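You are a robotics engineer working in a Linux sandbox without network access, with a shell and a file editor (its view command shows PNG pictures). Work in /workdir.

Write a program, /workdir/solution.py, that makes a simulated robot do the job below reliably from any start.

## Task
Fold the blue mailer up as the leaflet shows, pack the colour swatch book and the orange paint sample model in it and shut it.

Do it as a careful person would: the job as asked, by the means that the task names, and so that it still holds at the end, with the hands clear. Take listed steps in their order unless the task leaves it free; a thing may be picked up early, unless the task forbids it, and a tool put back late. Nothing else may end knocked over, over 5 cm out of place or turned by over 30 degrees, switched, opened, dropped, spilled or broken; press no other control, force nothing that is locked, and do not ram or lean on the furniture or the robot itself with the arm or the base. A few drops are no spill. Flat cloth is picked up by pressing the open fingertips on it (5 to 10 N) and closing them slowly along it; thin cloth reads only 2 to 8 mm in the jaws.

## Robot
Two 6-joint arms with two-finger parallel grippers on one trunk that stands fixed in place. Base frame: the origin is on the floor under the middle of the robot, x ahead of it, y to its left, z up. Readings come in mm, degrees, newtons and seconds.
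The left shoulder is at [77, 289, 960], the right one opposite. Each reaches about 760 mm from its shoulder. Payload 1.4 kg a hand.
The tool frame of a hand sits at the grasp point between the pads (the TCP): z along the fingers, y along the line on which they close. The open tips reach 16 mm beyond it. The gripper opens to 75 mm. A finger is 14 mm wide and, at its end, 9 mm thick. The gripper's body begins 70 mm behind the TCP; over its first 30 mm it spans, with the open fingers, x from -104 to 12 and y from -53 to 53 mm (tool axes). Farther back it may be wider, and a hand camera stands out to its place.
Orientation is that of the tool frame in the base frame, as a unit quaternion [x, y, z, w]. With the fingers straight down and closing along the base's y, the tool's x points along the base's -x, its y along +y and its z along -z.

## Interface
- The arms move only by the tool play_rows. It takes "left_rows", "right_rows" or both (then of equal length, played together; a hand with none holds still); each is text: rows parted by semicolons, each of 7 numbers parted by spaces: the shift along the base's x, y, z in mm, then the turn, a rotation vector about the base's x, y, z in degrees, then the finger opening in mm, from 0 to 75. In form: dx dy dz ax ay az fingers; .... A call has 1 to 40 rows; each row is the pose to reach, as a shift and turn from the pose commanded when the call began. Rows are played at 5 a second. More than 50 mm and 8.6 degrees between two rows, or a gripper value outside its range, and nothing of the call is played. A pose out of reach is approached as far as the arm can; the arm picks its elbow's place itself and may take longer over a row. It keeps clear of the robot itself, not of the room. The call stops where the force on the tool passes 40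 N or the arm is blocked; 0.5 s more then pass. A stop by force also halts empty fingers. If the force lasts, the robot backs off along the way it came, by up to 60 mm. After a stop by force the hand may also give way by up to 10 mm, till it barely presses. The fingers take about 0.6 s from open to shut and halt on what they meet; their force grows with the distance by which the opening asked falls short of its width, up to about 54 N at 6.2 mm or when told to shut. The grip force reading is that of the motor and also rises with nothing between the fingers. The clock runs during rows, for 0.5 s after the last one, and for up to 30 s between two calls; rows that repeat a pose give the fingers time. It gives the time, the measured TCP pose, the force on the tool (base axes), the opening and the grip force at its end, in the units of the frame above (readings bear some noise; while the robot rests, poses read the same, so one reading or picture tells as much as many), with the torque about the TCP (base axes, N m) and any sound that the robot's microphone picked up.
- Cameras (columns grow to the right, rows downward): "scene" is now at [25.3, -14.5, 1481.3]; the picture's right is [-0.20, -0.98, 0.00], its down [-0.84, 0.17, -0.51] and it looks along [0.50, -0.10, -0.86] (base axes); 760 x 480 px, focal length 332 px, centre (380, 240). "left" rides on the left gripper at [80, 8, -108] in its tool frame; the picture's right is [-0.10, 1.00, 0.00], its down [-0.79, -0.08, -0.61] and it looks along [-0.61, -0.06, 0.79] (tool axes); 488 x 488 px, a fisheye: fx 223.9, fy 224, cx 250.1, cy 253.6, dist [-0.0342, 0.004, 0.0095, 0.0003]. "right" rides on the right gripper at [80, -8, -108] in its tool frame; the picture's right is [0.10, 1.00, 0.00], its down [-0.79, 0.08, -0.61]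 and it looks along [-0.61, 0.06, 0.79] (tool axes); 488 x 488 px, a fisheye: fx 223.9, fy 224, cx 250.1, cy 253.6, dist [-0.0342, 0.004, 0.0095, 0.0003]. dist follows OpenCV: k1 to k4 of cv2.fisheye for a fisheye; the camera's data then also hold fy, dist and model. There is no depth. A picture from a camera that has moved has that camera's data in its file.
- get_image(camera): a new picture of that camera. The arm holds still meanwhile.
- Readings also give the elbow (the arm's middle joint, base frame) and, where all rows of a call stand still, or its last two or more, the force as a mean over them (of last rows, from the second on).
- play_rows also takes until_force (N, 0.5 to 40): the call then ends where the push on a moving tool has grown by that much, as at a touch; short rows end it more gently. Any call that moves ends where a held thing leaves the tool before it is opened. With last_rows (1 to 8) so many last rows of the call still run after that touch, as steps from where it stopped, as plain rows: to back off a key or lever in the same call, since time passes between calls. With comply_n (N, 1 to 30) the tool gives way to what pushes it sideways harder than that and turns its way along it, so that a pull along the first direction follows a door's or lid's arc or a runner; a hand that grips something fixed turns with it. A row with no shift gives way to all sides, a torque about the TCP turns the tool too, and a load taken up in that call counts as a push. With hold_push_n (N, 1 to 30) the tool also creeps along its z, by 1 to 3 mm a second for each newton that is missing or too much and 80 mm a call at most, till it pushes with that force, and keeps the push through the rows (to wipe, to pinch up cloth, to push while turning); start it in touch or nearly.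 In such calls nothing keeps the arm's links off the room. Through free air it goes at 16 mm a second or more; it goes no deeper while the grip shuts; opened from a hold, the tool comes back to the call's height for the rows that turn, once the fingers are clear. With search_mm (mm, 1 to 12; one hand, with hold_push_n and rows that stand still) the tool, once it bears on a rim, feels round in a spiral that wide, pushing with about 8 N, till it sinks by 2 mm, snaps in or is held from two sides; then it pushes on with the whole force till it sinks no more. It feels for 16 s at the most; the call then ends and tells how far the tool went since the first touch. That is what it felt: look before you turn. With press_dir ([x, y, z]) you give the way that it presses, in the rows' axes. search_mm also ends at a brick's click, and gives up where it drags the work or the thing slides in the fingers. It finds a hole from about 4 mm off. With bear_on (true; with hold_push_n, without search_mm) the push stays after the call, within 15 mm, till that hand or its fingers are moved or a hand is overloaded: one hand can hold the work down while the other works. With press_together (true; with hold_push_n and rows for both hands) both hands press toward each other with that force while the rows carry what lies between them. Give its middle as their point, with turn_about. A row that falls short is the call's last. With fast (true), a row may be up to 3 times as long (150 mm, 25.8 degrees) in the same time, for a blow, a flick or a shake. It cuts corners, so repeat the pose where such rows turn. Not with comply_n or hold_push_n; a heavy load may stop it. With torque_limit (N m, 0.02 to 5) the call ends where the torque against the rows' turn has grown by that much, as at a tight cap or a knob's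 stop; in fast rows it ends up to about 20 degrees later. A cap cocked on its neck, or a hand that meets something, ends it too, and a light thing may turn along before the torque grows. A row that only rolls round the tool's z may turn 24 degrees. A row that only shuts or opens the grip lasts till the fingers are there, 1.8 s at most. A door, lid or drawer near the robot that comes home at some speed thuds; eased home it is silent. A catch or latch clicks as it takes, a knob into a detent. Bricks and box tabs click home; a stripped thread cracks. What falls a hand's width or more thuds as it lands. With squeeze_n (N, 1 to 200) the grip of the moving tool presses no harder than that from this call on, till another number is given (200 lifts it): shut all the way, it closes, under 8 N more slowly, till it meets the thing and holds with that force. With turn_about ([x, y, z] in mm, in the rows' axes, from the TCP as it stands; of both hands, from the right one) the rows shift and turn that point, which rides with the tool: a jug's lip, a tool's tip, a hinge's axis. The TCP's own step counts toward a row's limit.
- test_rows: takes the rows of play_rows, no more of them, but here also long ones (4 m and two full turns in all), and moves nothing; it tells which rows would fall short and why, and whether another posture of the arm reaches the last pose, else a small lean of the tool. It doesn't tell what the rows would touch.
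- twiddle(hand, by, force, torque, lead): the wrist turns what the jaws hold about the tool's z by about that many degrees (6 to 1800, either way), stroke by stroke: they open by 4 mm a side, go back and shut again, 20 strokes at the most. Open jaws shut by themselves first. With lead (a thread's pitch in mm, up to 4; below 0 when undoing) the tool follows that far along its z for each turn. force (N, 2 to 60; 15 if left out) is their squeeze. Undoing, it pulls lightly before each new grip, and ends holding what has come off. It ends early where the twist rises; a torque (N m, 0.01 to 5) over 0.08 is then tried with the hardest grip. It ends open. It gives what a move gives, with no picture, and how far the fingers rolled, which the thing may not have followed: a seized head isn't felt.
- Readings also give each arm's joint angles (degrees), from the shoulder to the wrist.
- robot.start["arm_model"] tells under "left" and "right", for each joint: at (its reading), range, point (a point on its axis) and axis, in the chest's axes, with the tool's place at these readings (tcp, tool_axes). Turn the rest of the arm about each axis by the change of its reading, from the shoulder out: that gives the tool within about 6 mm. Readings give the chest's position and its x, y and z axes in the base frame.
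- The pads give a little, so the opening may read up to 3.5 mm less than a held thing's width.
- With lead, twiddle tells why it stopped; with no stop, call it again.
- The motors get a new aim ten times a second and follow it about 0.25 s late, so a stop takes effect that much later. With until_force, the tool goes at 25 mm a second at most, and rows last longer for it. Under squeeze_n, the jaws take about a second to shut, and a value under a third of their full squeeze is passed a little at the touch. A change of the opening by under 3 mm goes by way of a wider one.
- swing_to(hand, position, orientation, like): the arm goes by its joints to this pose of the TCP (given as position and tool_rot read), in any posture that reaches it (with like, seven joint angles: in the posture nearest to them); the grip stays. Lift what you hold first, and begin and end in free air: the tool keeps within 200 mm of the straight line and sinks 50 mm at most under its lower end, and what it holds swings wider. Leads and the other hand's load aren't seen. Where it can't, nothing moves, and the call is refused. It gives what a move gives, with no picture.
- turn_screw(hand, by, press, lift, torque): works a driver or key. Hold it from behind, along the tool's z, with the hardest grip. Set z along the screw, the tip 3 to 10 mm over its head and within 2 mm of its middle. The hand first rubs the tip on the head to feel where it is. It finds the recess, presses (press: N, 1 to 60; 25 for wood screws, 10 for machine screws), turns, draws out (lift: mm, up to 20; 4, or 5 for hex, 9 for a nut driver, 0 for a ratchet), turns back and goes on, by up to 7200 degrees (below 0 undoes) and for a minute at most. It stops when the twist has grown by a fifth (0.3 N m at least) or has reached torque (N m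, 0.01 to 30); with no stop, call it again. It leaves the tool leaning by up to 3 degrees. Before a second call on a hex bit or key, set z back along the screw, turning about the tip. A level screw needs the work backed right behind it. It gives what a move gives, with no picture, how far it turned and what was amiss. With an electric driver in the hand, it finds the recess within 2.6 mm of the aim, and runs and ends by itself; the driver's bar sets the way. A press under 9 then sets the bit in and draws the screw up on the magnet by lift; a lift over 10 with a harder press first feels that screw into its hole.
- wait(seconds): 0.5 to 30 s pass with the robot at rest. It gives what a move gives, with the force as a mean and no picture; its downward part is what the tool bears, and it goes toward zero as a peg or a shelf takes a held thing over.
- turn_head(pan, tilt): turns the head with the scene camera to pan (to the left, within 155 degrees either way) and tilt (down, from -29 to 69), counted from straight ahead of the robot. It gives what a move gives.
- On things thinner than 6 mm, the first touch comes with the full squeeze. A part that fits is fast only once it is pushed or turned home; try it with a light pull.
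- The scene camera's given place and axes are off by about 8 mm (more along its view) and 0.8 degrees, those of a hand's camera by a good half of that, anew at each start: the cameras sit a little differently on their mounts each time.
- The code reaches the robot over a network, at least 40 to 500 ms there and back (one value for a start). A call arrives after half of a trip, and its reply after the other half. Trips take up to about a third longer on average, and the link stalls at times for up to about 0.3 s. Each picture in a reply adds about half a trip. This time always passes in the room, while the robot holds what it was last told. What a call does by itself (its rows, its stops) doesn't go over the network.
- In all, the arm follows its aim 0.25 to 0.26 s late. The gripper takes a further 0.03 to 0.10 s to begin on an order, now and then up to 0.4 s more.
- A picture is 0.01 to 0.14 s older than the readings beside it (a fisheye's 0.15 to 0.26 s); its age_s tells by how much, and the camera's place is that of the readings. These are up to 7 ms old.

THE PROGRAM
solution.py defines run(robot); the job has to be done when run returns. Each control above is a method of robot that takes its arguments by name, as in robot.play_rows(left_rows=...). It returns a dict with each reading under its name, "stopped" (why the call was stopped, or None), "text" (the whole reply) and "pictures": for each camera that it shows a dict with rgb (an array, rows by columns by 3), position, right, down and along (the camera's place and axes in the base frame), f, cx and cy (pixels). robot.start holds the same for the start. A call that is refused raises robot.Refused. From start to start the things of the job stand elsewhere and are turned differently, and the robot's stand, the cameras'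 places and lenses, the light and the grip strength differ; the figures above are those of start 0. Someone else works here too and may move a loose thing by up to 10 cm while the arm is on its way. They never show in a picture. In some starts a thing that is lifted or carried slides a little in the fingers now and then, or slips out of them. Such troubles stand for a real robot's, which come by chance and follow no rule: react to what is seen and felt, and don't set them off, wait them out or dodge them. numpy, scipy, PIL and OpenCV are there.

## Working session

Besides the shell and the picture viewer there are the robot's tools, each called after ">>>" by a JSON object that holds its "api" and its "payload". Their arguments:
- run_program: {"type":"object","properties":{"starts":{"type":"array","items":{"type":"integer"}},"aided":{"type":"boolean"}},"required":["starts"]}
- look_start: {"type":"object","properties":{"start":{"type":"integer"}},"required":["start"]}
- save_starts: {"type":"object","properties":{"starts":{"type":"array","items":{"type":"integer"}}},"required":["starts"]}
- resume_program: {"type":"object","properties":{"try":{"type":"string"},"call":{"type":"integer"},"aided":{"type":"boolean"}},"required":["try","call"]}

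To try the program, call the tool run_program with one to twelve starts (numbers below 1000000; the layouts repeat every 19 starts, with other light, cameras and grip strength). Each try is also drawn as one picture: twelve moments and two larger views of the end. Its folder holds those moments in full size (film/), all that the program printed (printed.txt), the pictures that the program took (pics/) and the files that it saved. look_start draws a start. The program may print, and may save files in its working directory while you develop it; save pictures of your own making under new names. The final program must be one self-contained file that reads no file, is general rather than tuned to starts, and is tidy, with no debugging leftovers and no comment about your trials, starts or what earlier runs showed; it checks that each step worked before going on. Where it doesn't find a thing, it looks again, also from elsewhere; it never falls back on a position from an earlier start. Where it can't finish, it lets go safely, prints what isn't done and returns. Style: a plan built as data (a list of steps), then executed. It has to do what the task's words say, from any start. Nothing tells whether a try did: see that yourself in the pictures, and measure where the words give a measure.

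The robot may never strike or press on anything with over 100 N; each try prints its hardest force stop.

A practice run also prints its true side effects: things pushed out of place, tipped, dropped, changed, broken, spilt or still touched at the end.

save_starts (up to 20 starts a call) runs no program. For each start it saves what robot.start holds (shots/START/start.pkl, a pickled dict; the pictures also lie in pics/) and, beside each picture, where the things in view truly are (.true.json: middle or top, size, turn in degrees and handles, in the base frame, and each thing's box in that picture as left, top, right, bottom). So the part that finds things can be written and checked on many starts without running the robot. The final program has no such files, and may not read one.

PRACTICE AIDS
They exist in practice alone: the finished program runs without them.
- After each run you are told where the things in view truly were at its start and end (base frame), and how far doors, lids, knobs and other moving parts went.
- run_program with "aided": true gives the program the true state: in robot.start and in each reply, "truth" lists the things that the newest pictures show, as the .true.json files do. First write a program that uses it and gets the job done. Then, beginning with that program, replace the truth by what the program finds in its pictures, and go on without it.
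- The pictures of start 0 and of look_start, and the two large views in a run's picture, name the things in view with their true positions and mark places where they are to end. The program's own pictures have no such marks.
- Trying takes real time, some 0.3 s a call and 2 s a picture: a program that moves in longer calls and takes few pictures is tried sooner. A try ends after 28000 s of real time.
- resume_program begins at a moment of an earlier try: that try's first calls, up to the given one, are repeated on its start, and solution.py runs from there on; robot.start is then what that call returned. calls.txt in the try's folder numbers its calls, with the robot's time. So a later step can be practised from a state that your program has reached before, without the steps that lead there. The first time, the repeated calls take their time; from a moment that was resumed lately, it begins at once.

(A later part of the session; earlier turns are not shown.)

```bash
cd /workdir; cat ways.py dev.py solution.py
```

```text
from act import *

# ---------------------------------------------------------------- hand poses of the folds
# Poses at one side of the mailer are worked out for its left side; Way.on mirrors them.

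SCOOP = 47  # a finger at this angle slides in under a raised edge
HOLD, LID_HOLD = 13, 11  # the forces with which the holding hand keeps the mailer on the table
# Creases spring back to about 0.6 of the angle that they were held at, so they are bent well beyond square.
FRONT_FOLD, BACK_RAISE, BACK_FOLD, EAR_FOLD, WING_FOLD = 150, 104, 152, 146, 155
FLAP_RAISE, FLAP_FOLD, LID_TUCKED = 83, 120, 66
UPRIGHT = 94
OFF_LID = 6  # a hand in the mailer leans this far from the lid
LID_BACK = -12  # this takes the wing out of the way of the hand at the back ear
WALL_LOW = 70  # walls that lean out this far lift their ears clear of the rising side
GRIP = {'front': 25, 'lid': 87, 'flap': 28}  # how far from the crease the fingertips hold
WALL_GRIP, LID_GRIP, FLAP_GRIP = GRIP.values()


def straddle(hinge, inside, lean, gap, press=0):
    """One fingertip on the card inside a crease, the other one beyond the panel's edge."""
    return hinge.way(-inside, CARD / 2 + hinge.corner, 90 + lean, gap, press, pad=1)


def handle_ways(hinge):
    return [straddle(hinge, 9, -2, 75), straddle(hinge, 9, -2, 75).but(55 * Z), straddle(hinge, 5, 38, 56),
            hinge.way(hinge.width + 12, 4, SCOOP, 40, pad=-1), hinge.way(hinge.width + 14, 30, SCOOP, 40, pad=-1),
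            hinge.grip(SCOOP, hinge.width - 20)]


def hinges(name, hand, along, slants, angles=None):
    """Ways to hold a panel toward the hand's own side, leaning to that side, with the gripper's body off the table."""
    return [Hinge(name, -along * SIGN[hand], -slant * SIGN[hand], flip, angles)
            for slant in slants for flip in (1, -1) if slant * SIGN[hand] * flip > -25]


def lid_hinges(hand, back, flat=True):
    """Ways to pinch the lid over the flap's corner, clear of the wing."""
    return [Hinge('lid', -along * SIGN[hand], -slant * SIGN[hand], -SIGN[hand], {'back': back})
            for along, slant in ((36, 32), (36, 42), (54, 64), (54, 75))[:4 if flat else 2]]


def flap_hinges(hand):
    return [Hinge('flap', -25 * SIGN[hand], -slant * SIGN[hand], -SIGN[hand], {'back': 88}) for slant in (32, 45)]


def presser(hinge, press=0):
    """Shut fingers that reach over the front wall and keep the base down."""
    return hinge.way(-38, CARD / 2 + hinge.corner, 70, 0, press).but(-.5 * hinge.origin[0] * X)


def under_flap(toward, angle):
    """A finger that raises the back wall, the lid and the flap as one, by the flap's edge."""
    point = (-48, np.interp(angle, [0, 90], [232, 214]))
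    way = touching(panel_frames({'back': angle}), 'flap', point, leaning(toward, 50))
    return way.but(max(9 - way.at[2], 0) * Z)


def behind_ear(end, wall, angle):
    """A finger that folds an ear in, while the hand keeps clear of the lid's wing and of the other ear."""
    if end == 'front':
        height, axes = -78, leaning(np.interp(angle, [20, 70, 100, 144], [192, 220, 220, 208]), 52, 210)
    else:
        toward = np.interp(angle, [0, 45, 80, 115, 146], [200, 222, 238, 252, 257])
        height, axes = 82, leaning(toward, np.interp(angle, [0, 45, 80, 115, 146], [54, 53, 44, 35, 32]))
    name = f'left {end} ear'
    return touching(panel_frames({end: wall, name: angle}), name, (-122, height), axes)


def at_side(x, z, tilt, gap=0, forward=1, pad=0):
    return Way(vec(x, -12, z), spin(29 * forward * X) @ leaning(180, tilt), gap, 0, pad)


def under_side(angle):
    """A finger that raises the side's three panels as one."""
    return at_side(-88.3 - 100 * cos(angle) - 4 * sin(angle), 100 * sin(angle) - 4 * cos(angle),
                   np.interp(angle, [30, 90], [48, 20]), forward=np.interp(angle, [30, 80], [0, 1]))


def rolling(angle):
    """One finger rolls the inner wall over, while the other one stays outside the outer wall."""
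    x, z = -85 + 42 * sin(angle) - 2 * cos(angle), 61 + 42 * cos(angle) + 2 * sin(angle)
    outer = np.interp(angle, [115, 160], [-108, -91])
    return at_side(x, z, np.interp(angle, [0, 90], [20, 0]), 0 if angle < 40 else x - outer, pad=-1)


def ear_ways(end):
    return [behind_ear(end, 87, angle) for angle in (-15, 60, EAR_FOLD)] + [behind_ear(end, 87, -15).but(vec(-35, 0, 25))]


def side_ways(side):
    return [way.on(side) for way in (*ear_ways('front'), at_side(-235, 10, 48, forward=0), under_side(60), under_side(90))]


def roll_ways(side):
    ways = [under_side(25).but(-30 * X), under_side(60), under_side(90), *map(rolling, (45, 90, 178)), at_side(-85, 90, 0)]
    return [way.on(side) for way in ways]


def behind_wing(angles, angle):
    axes = leaning(np.interp(angle, [20, 155], [182, 240]), 52)
    return touching(panel_frames({**angles, 'left wing': angle}), 'left wing', (-118, 172), axes)


def over_lid(option, tilt, at, gap, front, press=0):
    """Fingers that close from the front to the back; at is the tip of the front (1) or the rear one (-1)."""
    slant, flip = option
    turn = spin(tilt * X)
    return Way(at + turn @ Z * 6.7 * abs(sin(slant)), turn @ leaning(180, slant, 90 * flip), gap, press, -front * flip)


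def astride(option, back, lid, flap, spare=0):
    """One fingertip on the flap and one on the lid: the gap between them sets the angle of the flap."""
    frames, tilt = panel_frames({'back': back, 'lid': lid, 'flap': flap}), np.clip(back + lid - 124, -8, 24)
    front, normal = into(frames['flap'], (0, 212 + VARIANT['r'], -CARD / 2)), frames['lid'][:3, 2]
    gap = (into(frames['lid'], (0, 212, -CARD / 2)) - front) @ normal / (spin(tilt * X) @ Y @ normal)
    return over_lid(option, tilt, front, min(gap + spare, 75), 1)


def shutting(option, lid, press=0):
    """The rear fingertip on the lid, the front one clear of the front wall."""
    return over_lid(option, -4, into(panel_frames({'back': 90, 'lid': lid})['lid'], (0, 184, -CARD / 2)), 75, -1, press)


def item_grip(option, at, yaw, gap=0, roll=0):
    """Fingers across a thing that lies along the azimuth yaw, leaning toward the camera's side."""
    slant, turn = option
    return Way(at + 6.7 * abs(sin(slant)) * Z, spin(roll * X) @ leaning(yaw + turn, slant, yaw + turn - 90), gap)


def place_frame(place, height=TABLE + CARD / 2):
    return frame(spin(Z * place[2]), vec(*place[:2], height))


def reach_room(hand, places, ways):
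    """For each place of the mailer, the least room that the poses leave to the arm's limits."""
    turns = Rotation.from_euler('z', places[:, 2:], degrees=True).as_matrix()[:, None]
    tips = (turns @ vec(*[way.tip for way in ways])[..., None])[..., 0]
    tips += np.c_[places[:, :2], np.full(len(places), TABLE)][:, None]
    return solve_joints(hand, tips, turns @ vec(*[way.axes for way in ways]))[1].min(1)


class Need(NamedTuple):
    """Poses that a hand has to reach, in one of several ways."""
    hand: str
    ways: object
    options: list = (None,)
    limit: object = None  # the room that anything else leaves, for an option and the places

    def rooms(self, places):
        rooms = np.array([reach_room(self.hand, places, self.ways(option)) for option in self.options])
        return np.minimum(rooms, [self.limit(option, places) for option in self.options]) if self.limit else rooms

    def best(self, place):
        return self.options[self.rooms(place[None]).argmax()]


class Grip(NamedTuple):
    """A pinch by which a hand can carry the mailer."""
    hand: str
    hinge: Hinge
    angle: float
    radius: float

    @property
    def way(self):
        return self.hinge.grip(self.angle, self.radius)

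    @property
    def entry(self):
        return self.way.but(back=self.hinge.depth(self.radius) + 26)


def plan_move(here, grips, held, hold, needs, crowding, renew):
    """The cheapest way to a place at which the needs are met, by carrying the mailer and changing grip.

    held is the number of the present grip and hold the need of the grip to end with; either may be None.
    With renew, the present grip will not do for that.
    Gives the way as pairs of a grip's number (or None) and a place, and the room left at its end.
    """
    spans = [here[k] + 15 * np.arange(min(-((here[k] - low) // 15), 0), max((high - here[k]) // 15, 0) + 1)
             for k, (low, high) in enumerate(((290, 545), (-75, 380)))] + [here[2] + np.arange(0, 360, 10)]
    places = np.stack(np.meshgrid(*spans, indexing='ij'), -1)
    cells, places = np.arange(places[..., 0].size).reshape(places.shape[:3]), places.reshape(-1, 3)
    start, crowded, count = abs(places - here).sum(1).argmin(), crowding(places), len(places)
    usable = np.flatnonzero(crowded < crowded[start] + 45)
    links = [(cells[:-1], cells[1:], .3), (cells[:, :-1], cells[:, 1:], .3), (cells, np.roll(cells, 1, 2), .5)]

    def spread(rooms, chosen):
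        full = np.full(count, -99.)
        full[chosen] = rooms
        return full

    work, chosen = np.full(count, 99.), usable
    for need in needs:
        work = np.minimum(work, spread(need.rooms(places[chosen]).max(0), chosen))
        chosen = np.flatnonzero(work >= min(work.max(), 10) - 30)
    rooms, edges = np.full((len(grips) + 1, count), -99.), []
    rooms[-1] = -99 if hold else work
    for number, grip in enumerate(grips):
        carrying = spread(reach_room(grip.hand, places[usable], [grip.way]), usable)
        carrying[start] = max(carrying[start], 1.1) if number == held else carrying[start]
        strain, able = .15 * np.maximum(10 - carrying, 0) + .04 * crowded, np.flatnonzero(carrying > 1)
        for a, b, cost in links:
            a, b = (ends[(carrying[a] > 1) & (carrying[b] > 1)] for ends in (a, b))
            edges.append((a + number * count, b + number * count, cost + (strain[a] + strain[b]) / 2))
        entering = np.minimum(reach_room(grip.hand, places[able], [grip.entry]), carrying[able])
        doors = able[entering > -1]
        edges.append((doors + number * count, doors + len(grips) * count, 5 + np.maximum(8 - entering[entering > -1], 0)))
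        if hold and hold.hand == grip.hand and (not renew if number == held else grip.hinge in hold.options):
            holding = reach_room(grip.hand, places[chosen], hold.ways(grip.hinge))
            rooms[number] = np.minimum(work, spread(holding, chosen))
    a, b, cost = map(np.concatenate, zip(*edges))
    effort, before = dijkstra(coo_matrix((cost, (a, b)), (rooms.size, rooms.size)), directed=False,
                              indices=start + count * (len(grips) if held is None else held), return_predecessors=True)
    route = [(effort + (np.maximum(15 - rooms, 0) + 3 * np.maximum(6 - rooms, 0) + .4 * crowded).ravel()).argmin()]
    while before[route[0]] >= 0:
        route.insert(0, before[route[0]])
    return [(node // count if node // count < len(grips) else None, places[node % count]) for node in route], rooms.flat[route[-1]]


def front_need(hand):
    return Need(hand, lambda hinge: handle_ways(hinge) + [hinge.grip(90, 40)], hinges('front', hand, 55, (-30, -15, 0, 15, 30)))


def wall_need(hand, *angles, rise=0):
    """To hold the front wall at these angles, and to lift the mailer at the first one."""
    return Need(hand, lambda hinge: [hinge.grip(angle, WALL_GRIP) for angle in angles] +
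                [hinge.grip(angles[0], WALL_GRIP).but(rise * Z)], hinges('front', hand, 55, (20, 32)))


def by_lid(hinge, back, lid, press=0):
    """The pinch on the lid, with the back wall and the lid at these angles."""
    return hinge.at({'back': back}).grip(lid, LID_GRIP, 0, press)


def lid_need(hand, *angles, flat=True, rise=0):
    """To hold the lid with the back wall and the lid at these pairs of angles, and to lift the mailer at the first."""
    return Need(hand, lambda hinge: [by_lid(hinge, *pair) for pair in angles] + [by_lid(hinge, *angles[0]).but(rise * Z)],
                lid_hinges(hand, 88, flat))


def back_needs(hand):
    def pusher(toward):
        ways = [under_flap(toward, angle) for angle in (0, 45, 90, BACK_RAISE)]
        return [way.on(OTHER[hand]) for way in (*ways, ways[0].but(-50 * X + 30 * Z))]

    return [wall_need(hand, 45, WALL_LOW, rise=100),
            Need(hand, lambda hinge: [presser(hinge), presser(hinge).but(70 * Z)], hinges('front', hand, 55, (0,))),
            Need(OTHER[hand], pusher, (160, 175, 190)),
            Need(OTHER[hand], lambda hinge: [Grip('', hinge, 0, LID_GRIP).entry], lid_hinges(OTHER[hand], 50))]


VARIANT = {}


def back_ear_needs(side):
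    return [lid_need(OTHER[side], (76, 0), (87, LID_BACK)), Need(side, lambda _: [way.on(side) for way in ear_ways('back')])]


def side_needs(side, second):
    hold = lid_need(OTHER[side], (88, 0), rise=70) if second else wall_need(OTHER[side], WALL_LOW, 89, rise=65)
    return [hold, Need(side, lambda _: side_ways(side))]


def roll_needs(side):
    return [lid_need(OTHER[side], (76, 0), (UPRIGHT, 0)), Need(side, lambda _: roll_ways(side))]


def wing_needs(side, angles):
    return [lid_need(OTHER[side], (88, 0), flat=False),
            Need(side, lambda _: [behind_wing(angles, angle).but(out * X).on(side)
                                  for angle, out in ((-20, -45), (-20, 0), (60, 0), (WING_FOLD, 0))])]


def pack_need(hand, middle, yaw, rest):
    """To pick a thing up, clear of the mailer, and to set it down in it. Options are the grips for both."""
    def picks(option):
        return [item_grip(option[0], middle + (up - TABLE) * Z, yaw) for up in (-4, 70)]

    def limit(option, places):
        pick = picks(option)[0]
        hull = (HAND_BODY @ pick.axes.T + pick.tip)[:, :2] - places[:, None, :2]
        c, s = cos(places[:, 2:]), sin(places[:, 2:])
        beside = np.maximum(abs(c * hull[..., 0] + s * hull[..., 1]) - 130, abs(c * hull[..., 1] - s * hull[..., 0] - 5) - 60)
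        return np.minimum((beside.min(1) - 15) / 2, reach_room(hand, np.zeros((1, 3)), picks(option))) - abs(option[0][0]) / 8

    options = [((slant, a), (slant, b)) for slant in (-8, 0, 15, 30) for a in (0, 180) for b in (0, 180)]
    options = [option for option in options if reach_room(hand, np.zeros((1, 3)), picks(option))[0] > 0] or options
    return Need(hand, lambda option: [item_grip(option[1], rest + shift, 0, 0, OFF_LID) for shift in (0, vec(0, -35, 85))], options, limit)


def flap_need(hand):
    return Need(hand, lambda hinge: [hinge.grip(angle, FLAP_GRIP) for angle in (0, 45, FLAP_RAISE)] +
                [hinge.grip(55, FLAP_GRIP).but(back=55), hinge.at({'back': 88, 'lid': VARIANT['soft']}).grip(FLAP_RAISE - VARIANT['soft'], FLAP_GRIP)],
                flap_hinges(hand))


def tuck_need(hand):
    def ways(option):
        poses = [astride(option, 88, *pair) for pair in ((0, 45), (0, FLAP_FOLD), (30, FLAP_FOLD), (LID_TUCKED, FLAP_FOLD))]
        return [way.on(hand) for way in (*poses, poses[0].but(35 * Z), shutting(option, 70), shutting(option, 90))]

    return Need(hand, ways, [(slant * flip, flip) for slant in (-10, 0, 10, 20, 30) for flip in (1, -1)],
                lambda option, places: np.full(len(places), 25 - abs(option[0] - 10 * option[1]) / 3))
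"""development hooks: truth, logging, dry runs"""
import glob, copy, os, re, sys, pickle, contextlib, traceback, json
from job import *
np.set_printoptions(precision=1, suppress=True, linewidth=200)
TRUE = {'front': 'front wall', 'back': 'back wall', 'lid': 'lid', 'flap': 'tuck flap'}
SHORT = {'front': 'F', 'back': 'B', 'lid': 'lid', 'flap': 'fl'}
for s in HANDS:
    for a, b, c in (('front ear', 'front ear', 'fe'), ('back ear', 'back ear', 'be'), ('outer', 'outer wall', 'o'), ('top', 'wall top', 't'), ('inner', 'inner wall', 'i'), ('wing', 'lid wing', 'w')):
        TRUE[f'{s} {a}'] = f'{s} {b}'; SHORT[f'{s} {a}'] = s[0] + c
LAY={0:((473,72,-33),(483,-290),(714,-79),238),1:((414,288,150),(344,-154),(650,-18),212),2:((333,200,-67),(428,-204),(657,-66),209),3:((411,312,-73),(467,-37),(689,52),234),4:((452,178,-66),(565,-257),(734,-140),292),5:((428,197,-106),(488,-260),(702,-92),234),6:((481,114,-77),(439,-228),(740,8),330),7:((377,293,-120),(530,-124),(724,-44),228),8:((421,258,-178),(321,-143),(689,-2),202),9:((462,254,-53),(515,-42),(730,40),234),10:((439,159,-115),(492,-192),(702,-120),244),11:((512,85,43),(438,-191),(756,-76),273),12:((490,245,-73),(508,-141),(766,65),340),13:((310,294,-123),(444,-134),(666,17),190),14:((427,276,-70),(468,-93),(724,100),292),15:((366,271,-47),(305,0),(586,8),177),16:((379,108,-80),(571,-200),(695,-162),292),17:((429,126,138),(391,-288),(650,-120),190),18:((461,132,-63),(504,-222),(740,-56),324)}
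def ints(v): return ' '.join('%.0f' % x for x in v)
import act
_wr=act.within_reach; NUDGED={}
def wr(hand,aim):
    out=_wr(hand,aim); d=np.linalg.norm(rotvec(out.axes@aim.axes.T))+np.linalg.norm(out.tip-aim.tip)
    if d>3:
        w=[t.name+':%d'%t.lineno for t in traceback.extract_stack() if t.filename.endswith('job.py')][-2:]; k=' '.join(w); NUDGED[k]=max(NUDGED.get(k,0),round(d))
    return out
act.within_reach=wr
class Hooks:
    oracle = True
    def __init__(s, robot):
        s.dry = getattr(robot, 'dry', False) is True; s.truth = {}; s.log = []; s.n = 0; s.looks = []
        s.heed(robot.start); s.marks = {}; s.resumed = None
        if not s.dry and robot.start['t'] > 5:
            best = []
            for f in sorted(glob.glob(f'/workdir/runs/*_start{start_number()}/marks2.pkl')):
                best += [(abs(m['reading']['t'] - robot.start['t']) + sum(abs(np.array(m['reading'][h + '_position']) - robot.start[h + '_position']).sum() for h in HANDS), f, m) for m in pickle.load(open(f, 'rb')).values()]
            e, f, m = min(best, key=lambda b: b[0]); print('resumed', f, m['step'], m['n'], 'off', round(e, 1))
            s.__dict__.update({k: v for k, v in m.items() if k != 'truth'}); s.robot, s.reading, s.resumed = robot, robot.start, m['step']
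            s.truth = {**m['truth'], **s.truth}; return
        super().__init__(robot)
        if s.oracle and s.truth: s.tell()
    def tight(s, score):
        if score < -3: NUDGED['tight ' + [t.name+':%d'%t.lineno for t in traceback.extract_stack() if t.filename.endswith(('job.py','solution.py'))][-1]] = round(score)
    def command(s, hand, way, pose=None): return super().command(hand, way._replace(press=0) if s.dry else way, pose)
    def heed(s, r):
        for t in r.get('truth') or []: s.truth[t['name'].replace('blue mailer ', '')] = t
    def call(s, control, **k):
        r = super().call(control, **k); s.n += 1; s.heed(r)
        s.log.append((control, k, {a: b for a, b in r.items() if a != 'pictures'}))
        for l in r.get('text', '').split('\n'):
            if re.search('click|sound|heard|thud|crack|microph', l): print(s.n, 'SOUND', l[:100])
        if r.get('stopped') and 'left the tool' not in r['stopped']: print(s.n, 'STOP', r['stopped'][:75])
        return r
    def true_state(s):
        m = s.truth['blue mailer']; return vec(*m['centre'][:2], m['yaw']), {k: s.truth[v]['now'] for k, v in TRUE.items() if v in s.truth}
    def tell(s):
        p, a = s.true_state(); b = s.belief; b.assume(Belief.PLACE, p, vec(.4, .4, .35)); b.assume(Belief.HEIGHT, 741.25, .1)
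        for k, v in a.items(): b.assume(Belief.CREASE[k], v, .6)
    def look(s, camera):
        s.track()
        if s.dry: s.n += 1; s.robot.r['t'] += 2; return 1
        v = s.view(camera); b = s.belief
        s.looks.append(dict(n=s.n, cam=camera, pic=s.last_pic, mean=b.mean.copy(), cov=b.cov.copy(), mount=dict(b.mount), nominal=b.nominal, truth=dict(s.truth), reading={k: x for k, x in s.reading.items() if k not in ('pictures', 'truth', 'text')}))
        s.tell(); old = s.where(camera).at if camera in HANDS else 0; sh = b.fit(v)
        if sh < .6 or camera in HANDS and abs(s.where(camera).at - old).max() > 7: print(s.n, 'look', camera, '%.2f' % sh, (s.where(camera).at - old) if camera in HANDS else '')
        s.anchor(); return sh
    def view(s, camera):
        get = s.robot.get_image
        class R:
            def __getattr__(_, n): return getattr(real, n)
            def get_image(_, **k): r = get(**k); s.last_pic = r['pictures'][camera]; return r
        real = s.robot; s.robot = R()
        try: return super().view(camera)
        finally: s.robot = real
    def crowding(s, P):
        _, tr, lf, ed = LAY[start_number() % 19]; T = panel_frames(s.belief.angles)
        pts = lambda names: np.concatenate([into(T[n], np.c_[PANELS[n].outline, 0 * PANELS[n].outline[:, 0]]) for n in names])
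        Rm = Rotation.from_euler('z', P[:, 2:], degrees=True).as_matrix()[:, None, :2, :2]; W = lambda p: (Rm @ p[None, :, :2, None])[..., 0] + P[:, None, :2]
        a = pts(PANELS); low = W(a[a[:, 2] < 30]); b = W(pts(['base'])); a = W(a); up = lambda v: np.maximum(v, 0)
        return up(a[..., 0].max(1) - lf[0] + 10) + up(165 - a[..., 0].min(1)) + up(ed + 5 - b[..., 0].min(1)) + up(112 - abs(low - tr).max(2).min(1))
    def find_item(s, name, hand=None):
        if hand and not s.dry: s.look(hand)
        t = s.truth[{'book': 'colour swatch book', 'model': 'orange paint sample model'}[name]]; return vec(*t['centre']), t['yaw']
    said = {}
    def note(s, tag, hand=None):
        if s.dry: return print(' ', tag) if tag.startswith('station') and os.environ.get('V') else None
        if tag.startswith('station'): return
        out = f'{s.n} {tag}'
        if hand:
            f = s.belief.pose[:3, :3].T @ s.reading.get(hand + '_mean force', s.reading[hand + '_force'])
            out += f' {hand[0]}[{ints(s.where(hand).at)}] F[{ints(f)}] op{s.opening(hand):.0f}'
        if 'blue mailer' in s.truth:
            p, a = s.true_state(); d = s.belief.pose[:2, :2].T @ (p[:2] - s.belief.place[:2]); m = s.truth['blue mailer']
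            out += f' err[{ints(d)} y{wrap(p[2] - s.belief.place[2]):.0f}]' + (f' z{m["centre"][2] - 741:.0f} t{m["tilt"]}' if m['tilt'] or m['centre'][2] > 743 else '')
            ch = {k: v for k, v in a.items() if abs(v - s.said.get(k, 0)) > 2.5 or tag.isupper() and abs(v) > 2.5}; s.said = {**s.said, **ch}
            out += ' | ' + ' '.join(f'{SHORT[k]}={v:.0f}' for k, v in ch.items())
            if tag in ('END', 'SET', '== book', '== model'):
                for n in ('colour swatch book', 'orange paint sample model'):
                    t = s.truth[n]; out += f' {n[:3]}[{ints(out_of(place_frame(p), vec(*t["centre"])))} y{wrap(t["yaw"] - p[2]):.0f} t{t.get("tilt")}]'
        print(out)
    def mark(s, step):
        if s.dry: return
        s.wait(.5); m = copy.deepcopy({k: v for k, v in s.__dict__.items() if k not in ('robot', 'log', 'looks', 'marks', 'last_pic', 'resumed', 'reading')})
        s.marks[s.n] = dict(m, step=step, reading={k: v for k, v in s.reading.items() if k not in ('pictures', 'truth', 'text')})
    def save(s):
        pickle.dump(s.marks, open('marks2.pkl', 'wb')); print('marks', ' '.join(f'{m["step"]}:{n}' for n, m in s.marks.items()).replace('left ', 'l').replace('right ', 'r'))
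        pickle.dump(s.log, open('log.pkl', 'wb')); pickle.dump(s.looks, open('looks.pkl', 'wb'))
def start_number(): return int(os.environ.get('ST') or re.findall(r'start(\d+)', os.getcwd())[-1])
def main(robot, cls, fs):
    j = type('Dev', (Hooks, cls), {})(robot); f = fs[start_number()] if isinstance(fs, dict) else fs
    NUDGED.clear()
    if j.dry: f(j); return print('  nudged',NUDGED) if NUDGED else None
    with open('log.txt', 'w', buffering=1) as o, contextlib.redirect_stdout(o):
        try: f(j)
        except BaseException as e:
            print('FAILED', repr(e)[:200], [f'{t.name}:{t.lineno}' for t in traceback.extract_tb(e.__traceback__)[1:]])
            try: j.note('END'); j.view('scene')
            except BaseException: pass
        finally:
            print('t', j.reading['t'], NUDGED); j.save()
            if not os.environ.get('SEE'): robot.turn_head(pan=150, tilt=-25)
import sys; sys.path.insert(0,'/workdir')
from dev import *
def survey(j):
    j.park(LEFT); j.look('scene'); j.travel(RIGHT,Way(vec(400,0,860),leaning(221,15,131),75),np.eye(4)); j.look(RIGHT); j.park(RIGHT)
PLAN=[('front',Job.fold_front,(),{'front':(60,120)}),('back',Job.fold_back,(),{'back':(38,100)}),('set back',Job.set_back,(),{'back':(70,115)})]
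for s in (LEFT,RIGHT):
    PLAN+=[(f'{s} {e} ear',Job.fold_ear,(s,e),{f'{s} {e} ear':(72 if s==LEFT else 76,100)}) for e in ('back','front')]+[(s+' raise',Job.raise_side,(s,),{s+' outer':(27,100)}),(s+' side',Job.roll_side,(s,),{s+' outer':(80,100),s+' inner':(75,105)})]
PLAN+=[('book',Job.pack,('book',),{}),('model',Job.pack,('model',),{})]+[(s+' wing',Job.fold_wing,(s,),{s+' wing':(75,115)}) for s in (RIGHT,LEFT)]
PLAN+=[('flap',Job.fold_flap,(),{'flap':(38,130)}),('tuck',Job.tuck,(),{'flap':(75,130),'lid':(62,100)})]
LAST='tuck'
def variant(n): return {'lean':(-2.5,-4.5,-1,-3.5) if n%2 else (-3.5,-2,-4.5,-1),'wing':155 if n%4 else 147,'r':27 if n%2 else 32,'soft':(0,28,42)[n%3]}
def whole(j):
    n=start_number(); VARIANT.update(variant(n))
    plan=PLAN; names=[p[0] for p in plan]
    if j.resumed: j.look('scene'); j.note('RESUMED')
    else: survey(j)
    for name,f,args,want in plan[names.index(j.resumed or 'front'):names.index(LAST)+1]:
        j.mark(name)
        for k in range(2):
            try: f(j,*args)
            except Trouble as e:
                if j.dry: raise
                print('TROUBLE',name,str(e)[:90],[f'{t.name}:{t.lineno}' for t in traceback.extract_tb(e.__traceback__)[1:3]]); j.view('scene'); j.back_off(); j.look('scene'); j.note('AFTER')
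                if not want: continue
            if j.dry: break
            if name in('tuck','shut'): j.wait(10)
            j.look('scene'); a=j.true_state()[1]; j.note(name.upper() if name in('right side','tuck','shut') else '== '+name)
            if all(lo<=a[n]<=hi for n,(lo,hi) in want.items()): break
        else:
            if 'wing' not in name and 'ear' not in name: raise Trouble('gave up '+name)
    j.mark((names+['end'])[names.index(LAST)+1])
    if j.holder: j.park(j.let_go())
    j.wait(30); j.view('scene') if not j.dry else 0; j.note('END')
def run(robot): main(robot,Job,whole)
```

```bash
cd /workdir; cat eye.py; cat lg; cat seq.py; cat dry.py; cat fm.py
```

```text
from geo import *

# ---------------------------------------------------------------- pictures


class View:
    """A picture with its lens. A camera is a frame with x to the right, y down and z along the view."""

    def __init__(self, name, picture):
        self.name = name
        self.given = frame(np.c_[picture['right'], picture['down'], picture['along']], picture['position'])
        self.focal, self.centre = vec(picture['f'], picture.get('fy', picture['f'])), vec(picture['cx'], picture['cy'])
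        self.dist = picture.get('dist')
        rgb = picture['rgb'].astype(np.float32)
        light = rgb.sum(2)
        table = (light > np.percentile(light, 70)) & (abs(rgb[..., 2] - rgb[..., 0]) < .1 * light)
        self.rgb = rgb / np.median(rgb[table] if table.sum() > 1000 else rgb[light > np.percentile(light, 70)], 0)
        self.light, self.blue = self.rgb.mean(2), self.rgb[..., 2] - self.rgb[..., 0]

    def project(self, camera, points):
        local = out_of(camera, points)
        if self.dist is None:
            return self.centre + self.focal * local[..., :2] / np.maximum(local[..., 2:], 1)
        radius = np.hypot(local[..., 0], local[..., 1]) + 1e-9
        angle = np.arctan2(radius, local[..., 2])
        return self.centre + self.focal * local[..., :2] * (angle * self.stretch(angle) / radius)[..., None]

    def stretch(self, angle):
        return np.polyval([*self.dist[::-1], 1], angle ** 2)

    def rays(self, camera, pixels):
        flat = (pixels - self.centre) / self.focal
        if self.dist is None:
            return unit(np.c_[flat, np.ones(len(flat))]) @ camera[:3, :3].T
        angle = bent = np.linalg.norm(flat, axis=1)
        for _ in range(8):
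            angle = bent / self.stretch(np.minimum(angle, 1.4))
        return np.c_[unit(flat) * np.sin(angle)[:, None], np.cos(angle)] @ camera[:3, :3].T

    def on_plane(self, camera, pixels, height):
        rays = self.rays(camera, pixels)
        return camera[:3, 3] + rays * ((height - camera[2, 3]) / np.minimum(rays[:, 2], -1e-3))[:, None]

    def holds(self, pixels, border=4):
        return ((pixels > border) & (pixels < vec(*self.light.shape[::-1]) - 1 - border)).all(-1)


def sample(image, pixels):
    return map_coordinates(image, [pixels[..., 1], pixels[..., 0]], order=1)


def nudged(camera, change):
    return camera @ frame(spin(change[3:]), change[:3])


def peak_offset(before, peak, after):
    return np.clip(.5 * (before - after) / np.minimum(before - 2 * peak + after, -1e-6), -.5, .5)


def find_mount(view, nominal, gap):
    """Where a hand's camera truly sits on its gripper, from the outline of the fingers in its picture."""
    points, directions = [], []
    for side in (1, -1):
        corners = vec((-44.9, 0, -56), (-6.6, 0, 0), (6.9, 0, 0), (6.9, 2.52, 0), (6.9, 7.28, -27.2), (6.9, 20.2, -58.3))
        corners = (corners + gap / 2 * Y) * (1, side, 1)
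        for a, b, count in zip(corners, corners[1:], (14, 3, 1, 10, 12)):
            points += [a + (b - a) * share for share in (np.arange(count) + .7) / (count + .4)]
            directions += [side * unit(b - a)] * count
    points, directions, change = np.array(points), np.array(directions), np.zeros(6)
    for reach in (16, 10, 5, 3, 2):
        pixels = view.project(nudged(nominal, change), points)
        along = view.project(nudged(nominal, change), points + .3 * directions) - pixels
        normal = unit(np.c_[along[:, 1], -along[:, 0]])
        offsets = np.arange(-reach - 2, reach + 2.01, .5)
        light = sample(view.light, pixels[:, None] + offsets[:, None] * normal[:, None]) + .04
        dark = np.median(sample(view.light, pixels - 3 * normal)) + .04
        rise = light[:, 6:-2] + light[:, 5:-3] - light[:, 3:-5] - light[:, 2:-6]
        rise *= (light[:, :-8] < 1.7 * dark) & (light[:, 8:] > 1.35 * light[:, :-8])
        rows, best = np.arange(len(points)), rise[:, 1:-1].argmax(1) + 1
        found = rise[rows, best] > .4 * dark
        shift = offsets[4:-4][best] + .5 * peak_offset(*(rise[rows, best + k] for k in (-1, 0, 1)))
        edge = pixels + normal * shift[:, None]

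        def misfit(x):
            return np.r_[2 * ((view.project(nudged(nominal, x), points) - edge) * normal).sum(1)[found],
                         x[:3] / 4, x[3:] / .46]

        change = least_squares(misfit, change, loss='soft_l1', f_scale=max(1, reach / 4)).x
    return change, (abs(misfit(change)[:-6]) < 1.5).sum() / len(points)


# ---------------------------------------------------------------- the mailer's edges in a picture

def rim_table():
    """Points along the outlines: panel, place, outward normal and the panel across a crease (or -1)."""
    rows = []
    for index, panel in enumerate(PANELS.values()):
        a, b = panel.outline, np.roll(panel.outline, -1, 0)
        sense = np.sign(np.sum(a[:, 0] * b[:, 1] - a[:, 1] * b[:, 0]))
        for start, edge in zip(a, b - a):
            length = np.linalg.norm(edge)
            normal = sense * vec(edge[1], -edge[0]) / length
            for run in np.linspace(3, length - 3, int(length / 4)) if length > 8 else ():
                point = start + edge * run / length
                across = [k for k, other in enumerate(PANELS.values())
                          if k != index and inside((point + normal)[None], other.outline)[0]]
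                rows.append([index, *point, *normal, (across + [-1])[0]])
    return np.array(rows)


def carried_by(name):
    return [] if name == 'base' else carried_by(PANELS[name].parent) + [name]


RIM = rim_table()
MOVES_WITH = np.array([[crease in carried_by(name) for crease in CREASES] for name in PANELS])


def ray_hits(origin, rays, frames):
    """The distance along each ray to each panel."""
    hits = []
    for matrix, panel in zip(frames, PANELS.values()):
        start, local = out_of(matrix, origin), rays @ matrix[:3, :3]
        run = -start[2] / np.where(abs(local[:, 2]) < 1e-9, 1e-9, local[:, 2])
        hits.append(np.where((run > 0) & inside(start[:2] + local[:, :2] * run[:, None], panel.outline), run, np.inf))
    return np.array(hits)


class Edges(NamedTuple):
    panel: np.ndarray
    point: np.ndarray
    outward: np.ndarray
    along: np.ndarray
    plain: np.ndarray  # whether something other than blue card lies beyond the edge


def visible_edges(camera, frames):
    panel, across, eye = RIM[:, 0].astype(int), RIM[:, 5].astype(int), camera[:3, 3]
    matrix = frames[panel]
    normal, outward = matrix[:, :3, 2], np.einsum('nij,nj->ni', matrix[:, :3, :2], RIM[:, 3:5])
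    point = np.einsum('nij,nj->ni', matrix[:, :3, :2], RIM[:, 1:3]) + matrix[:, :3, 3]
    sight = unit(eye - point)
    facing = (sight * normal).sum(1)
    point = point + CARD / 2 * normal * np.sign(facing)[:, None]
    bent = (frames[across][:, :3, 2] * normal).sum(1) < .9
    shown = np.flatnonzero((abs(facing) > .12) & ((across < 0) | bent) & (sight @ camera[:3, 2] < -.3))

    def behind(targets):
        hits = ray_hits(eye, unit(targets - eye), frames)
        hits[panel[shown], np.arange(len(shown))] = np.inf
        return hits.min(0) - np.linalg.norm(point[shown] - eye, axis=1)

    shown = shown[behind(point[shown] - 2 * outward[shown]) > -3]
    depth = behind(point[shown] + 3 * outward[shown] / np.maximum(abs(facing[shown]), .4)[:, None])
    cut = (across[shown] < 0) & ((sight * outward).sum(1)[shown] > .25)
    keep = depth > np.where(across[shown] < 0, 8, -6)
    plain, shown = (np.isinf(depth) | cut)[keep], shown[keep]
    return Edges(panel[shown], point[shown], outward[shown], np.cross(normal, outward)[shown], plain)


def trace_edges(view, camera, edges, reach):
    """Looks across each edge: its normal in the picture, how far off it is, whether it's found or at least in view."""
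    pixels = view.project(camera, edges.point)
    along = unit(view.project(camera, edges.point + .5 * edges.along) - pixels)
    normal = np.c_[along[:, 1], -along[:, 0]]
    normal *= np.sign((normal * (view.project(camera, edges.point + .5 * edges.outward) - pixels)).sum(1))[:, None]
    offsets = np.arange(-reach - 3, reach + 3.01, .5)
    grid = pixels[:, None, None] + offsets[:, None, None] * normal[:, None, None] + \
        vec(-2, 0, 2)[:, None] * along[:, None, None]
    blue, light = sample(view.blue, grid).mean(2), sample(view.light, grid).mean(2)
    card = blue > .3 * (light + .05)
    dark = (blue < .2 * (light + .05)) & (light < .33)
    fall = (blue[:, 4:-8] + blue[:, 5:-7] - blue[:, 7:-5] - blue[:, 8:-4]) / 2
    fall /= np.maximum(blue[:, 2:-10], blue[:, 10:-2]) + .04
    fall = np.where(edges.plain[:, None], fall * ~dark[:, 12:], 2.5 * abs(fall) * (card[:, 12:] & card[:, 8:-4]))
    fall *= card[:, :-12] & card[:, 2:-10]
    offsets, rows, last = offsets[6:-6], np.arange(len(pixels)), fall.shape[1] - 2
    best = np.clip((np.minimum(fall, .6) + .1 * fall - .15 * abs(offsets) / reach).argmax(1), 1, last)
    for _ in range(3):
        best = np.clip(best - 1 + np.argmax([fall[rows, best + k] for k in (-1, 0, 1)], 0), 1, last)
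    before, peak, after = (fall[rows, best + k] for k in (-1, 0, 1))
    middle = dark.shape[1] // 2
    in_view = view.holds(pixels) & ~dark[:, middle - 6:middle + 7].any(1)
    found = (peak > .22) & (peak >= before) & (peak >= after)
    return normal, offsets[best] + .5 * peak_offset(before, peak, after), found, in_view


# ---------------------------------------------------------------- what is believed

class Belief:
    """A Kalman filter over the mailer's place and creases and the errors of the scene camera and the arms."""
    PLACE, HEIGHT, SCENE = [0, 1, 3], 2, np.arange(21, 27)
    CREASE = {name: 4 + k for k, name in enumerate(CREASES)}
    JOINTS = {LEFT: np.arange(27, 33), RIGHT: np.arange(33, 39)}
    POSTURE = {LEFT: np.arange(39, 45), RIGHT: np.arange(45, 51)}  # the part that holds near one posture only
    POSTURE_SPREAD = vec(.35, .35, .4, .5, .45, .45)

    def __init__(self, table_height):
        self.mean, self.cov, self.mount, self.nominal = np.zeros(51), np.eye(51), {}, {}
        self.assume(self.HEIGHT, table_height + CARD / 2, 1)
        self.assume(self.SCENE, 0, vec(6, 6, 10, .8, .8, .8))
        for hand in HANDS:
            self.assume(self.JOINTS[hand], 0, vec(1, 1.5, 1.5, 2.5, 2.5, 2.5))
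            self.assume(self.POSTURE[hand], 0, self.POSTURE_SPREAD)

    def assume(self, index, value, spread):
        self.mean[index] = value
        self.cov[index, :] = 0
        self.cov[:, index] = 0
        self.cov[index, index] = np.square(spread)

    def doubt(self, index, spread):
        self.cov[index, index] += np.square(spread)

    def observe(self, rows, misses, spread):
        gain = self.cov @ rows.T @ np.linalg.inv(rows @ self.cov @ rows.T + spread ** 2 * np.eye(len(rows)))
        self.mean, self.cov = self.mean + gain @ misses, self.cov - gain @ rows @ self.cov

    @property
    def place(self):
        return self.mean[self.PLACE]

    @property
    def pose(self):
        return frame(spin(Z * self.mean[3]), self.mean[:3])

    @property
    def angles(self):
        return dict(zip(CREASES, self.mean[4:21]))

    def frames(self):
        return {name: self.pose @ matrix for name, matrix in panel_frames(self.angles).items()}

    def offsets(self, hand):
        return self.mean[self.JOINTS[hand]] + self.mean[self.POSTURE[hand]]

    def camera(self, view):
        """The true frame of a picture's camera, and its shift and turn for a change of each belief."""
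        motion = np.zeros((6, len(self.mean)))
        if view.name not in HANDS:
            camera = nudged(view.given, self.mean[self.SCENE])
            motion[:, self.SCENE] = np.kron(np.eye(2), camera[:3, :3])
            return camera, motion
        hand, read = view.name, view.given @ np.linalg.inv(self.nominal[view.name])
        q = solve_joints(hand, read[:3, 3], read[:3, :3])[0] + self.offsets(hand)
        motion[:, self.JOINTS[hand]] = motion[:, self.POSTURE[hand]] = jacobian(hand, q, self.mount[hand][:3, 3])
        tip, axes = hand_pose(hand, q)
        return frame(axes, tip) @ self.mount[hand], motion

    def measure(self, view, reach):
        """The visible edges, how they shift in the picture with each belief, and what the picture shows of them."""
        (camera, motion), frames = self.camera(view), self.frames()
        edges = visible_edges(camera, np.array(list(frames.values())))
        normal, miss, found, in_view = trace_edges(view, camera, edges, reach)
        pixels = view.project(camera, edges.point)
        slope = np.stack([((view.project(camera, edges.point + .1 * v) - pixels) * normal).sum(1) * 10
                          for v in np.eye(3)], 1)
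        rows = -np.c_[slope, np.cross(edges.point - camera[:3, 3], slope) * RAD] @ motion
        rows[:, :3], rows[:, 3] = slope, np.cross(edges.point - self.mean[:3], slope)[:, 2] * RAD
        for k, name in enumerate(CREASES):
            axis = frames[name][:3, :3] @ np.cross(PANELS[name].outward, Z)
            lever = edges.point - into(frames[name], PANELS[name].crease)
            rows[:, 4 + k] = np.cross(lever, slope) @ axis * RAD * MOVES_WITH[edges.panel, k]
        return edges, rows, miss, found, in_view

    def fit(self, view, reaches=(24, 16, 10, 6, 4, 3, 2.5)):
        """Takes in a picture. Gives the share of the plain edges in view that lie where they are now believed to."""
        if view.name in HANDS:
            self.assume(self.POSTURE[view.name], 0, self.POSTURE_SPREAD)
        prior, information = self.mean.copy(), np.linalg.inv(self.cov)
        for reach in reaches:
            edges, rows, miss, found, in_view = self.measure(view, reach if view.name in HANDS else .6 * reach + .5)
            change = np.zeros(len(prior))
            for scale in reach / vec(1, 2, 3, 4, 4):
                weight = found * np.where(edges.plain, 1, .4) / (1 + ((miss - rows @ change) / scale) ** 2)
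                weight /= max(1.5, reach / 2) ** 2
                total = information + rows.T * weight @ rows
                change = np.linalg.solve(total, rows.T * weight @ miss + information @ (prior - self.mean))
            self.mean = self.mean + change
        self.cov = np.linalg.inv(total)
        telling = in_view & edges.plain
        return (found & telling & (abs(miss) < 1.5)).sum() / max(telling.sum(), 20)
#!/bin/bash
# lg RUN [starts] [from-pattern] : logs of a run
R=$1; S=${2:-*}; P=${3:-.}
for s in ${S//,/ }; do for r in /workdir/runs/${R}_start$s; do echo "# $(basename $r)"; cut -c1-170 $r/log.txt | sed 's/  */ /g; s/ err\[-\?[01] -\?[01] y-\?[01]\]//; s/-0\b/0/g' | awk -v p="$P" 'f||$0~p{f=1;print}' ; done; done; date +%H:%M
"""seq.py RUN a b hand names...: per call pose, force, angles"""
from near import *
run,a,b,h=sys.argv[1],int(sys.argv[2]),int(sys.argv[3]),sys.argv[4]; inv={v:k for k,v in SHORT.items()}
L=pickle.load(open(f'runs/{run}/log.pkl','rb'))
for n in range(a,b+1):
    c,k,r=L[n-1]
    if 'left_position' not in r: print(n,c); continue
    pose,ang,hands=state(run,n); q,g=hands[h]; fr={k:pose@v for k,v in panel_frames(ang).items()}; res=[]
    for p,(pts,rad) in parts(h,q,g).items():
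        for name,M in fr.items():
            d=polygon_distance(out_of(M,pts),PANELS[name].outline).min()-rad
            if d<float(os.environ.get('D',4)): res.append(f'{p}-{SHORT.get(name,name)}')
    o=OTHER[h]; from scipy.spatial import cKDTree
    hh=cKDTree(np.concatenate([v[0] for v in parts(o,*hands[o]).values()])).query(np.concatenate([v[0] for v in parts(h,q,g).values()]))[0].min()
    print(n,(list(k) or ' ')[0][0],f'[{ints(out_of(pose,hand_pose(h,q)[0]))}] op{g:.0f} F[{ints(pose[:3,:3].T@r[h+"_force"])}] hh{hh:.0f}',' '.join(f'{x}={ang[inv[x]]:.0f}' for x in sys.argv[5:]),*res,r.get('heard',''))
"""offline kinematic dry run: python3 dry.py START..."""
import sys,os,pickle,json,traceback
from geo import *
import solution
class Fake:
    dry=True
    class Refused(Exception): pass
    def __init__(s,st):
        S=pickle.load(open(f'shots/{st%19}/start.pkl','rb')); T={}
        for c in ['scene','left','right']:
            for t in json.load(open(f'shots/{st%19}/pics/000_{c}.true.json'))['things']: T[t['name']]=t
        s.start=dict(S,truth=list(T.values())); s.r=dict(S); s.n=0; s.bad={}
    def set(s,h,p,R,g):
        q,m=solve_joints(h,p+16*R[:,2],R); w=[t.name+':%d'%t.lineno for t in traceback.extract_stack() if t.filename.endswith(('job.py','ways.py','solution.py','fm.py'))][-1]
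        if m<.5 and m<s.bad.get(w,[9])[0]: s.bad[w]=(round(float(m)),h,np.round(q))
        s.r[h+'_position']=list(p); s.r[h+'_tool_rot']=Rotation.from_matrix(R).as_quat(); s.r[h+'_opening']=max(g,2)
    def play_rows(s,**k):
        s.n+=1
        for h in HANDS:
            if h+'_rows' in k:
                h0=h
                p,R=np.array(s.r[h+'_position']),Rotation.from_quat(s.r[h+'_tool_rot']).as_matrix(); rows=[np.array(r.split(),float) for r in k[h+'_rows'].split(';')]; last=np.zeros(7)
                for v in rows:
                    assert np.linalg.norm(v[:3]-last[:3])<=50 and np.linalg.norm(rotvec(spin(v[3:6])@spin(last[3:6]).T))<=8.6,(v,last); last=v
                    s.set(h,p+v[:3],spin(v[3:6])@R,v[6])
        if k.get('squeeze_n',200)<16: s.r[h0+'_opening']=69
        s.bad.setdefault('_',None); s.bad['_']={30:h0,200:None}.get(k.get('squeeze_n'),s.bad['_'])
        if s.bad['_']: s.r[s.bad['_']+'_opening']=39
        s.r['t']+=len(rows)*.2+.8; return dict(s.r)
    def wait(s,seconds): s.r['t']+=seconds; return dict(s.r)
    def __getattr__(s,n): return lambda **k:dict(s.r)
for st in sys.argv[1:]:
    os.environ['ST']=st; f=Fake(int(st))
    try: solution.run(f)
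    except Exception as e: print('FAILED',repr(e),[f'{t.name}:{t.lineno}' for t in traceback.extract_tb(e.__traceback__)[2:]])
    for k,v in [x for x in f.bad.items() if x[0]!='_'][:8]: print('  ',k,*v)
    print(st,'dry',f.n,'calls',round(f.r['t']),'s')
"""fm.py RUN START MARK [LAST]: dry run from a mark of a real run"""
import sys,os,pickle,traceback
run,st,mark=sys.argv[1:4]; last=sys.argv[4] if len(sys.argv)>4 else mark; sys.argv=sys.argv[:1]; os.environ['ST']=st
import dry,solution
from dev import *
M=pickle.load(open(f'runs/{run}_start{st}/marks2.pkl','rb')); m=[m for m in M.values() if m['step']==mark][0]
f=dry.Fake(int(st)); j=type('Dev',(Hooks,Job),{})(f)
j.__dict__.update({k:v for k,v in m.items() if k not in('dry',)}); f.r=dict(m['reading']); j.reading=f.r
for h in HANDS: f.set(h,j.aims[h].tcp,j.aims[h].axes,j.aims[h].gap)
if __name__=='__main__':
    c=j.clearance
    def cl(*a):
        r=c(*a); print('  clearance',len(a[1]),np.round(r)); return r
    if os.environ.get('C'): j.clearance=cl
    VARIANT.update(solution.variant(int(st))) if hasattr(solution,'variant') else 0
    names=[p[0] for p in solution.PLAN]
    for name,fn,args,want in solution.PLAN[names.index(mark):names.index(last)+1]: print(name); fn(j,*args)
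    print(f.bad,NUDGED)
```

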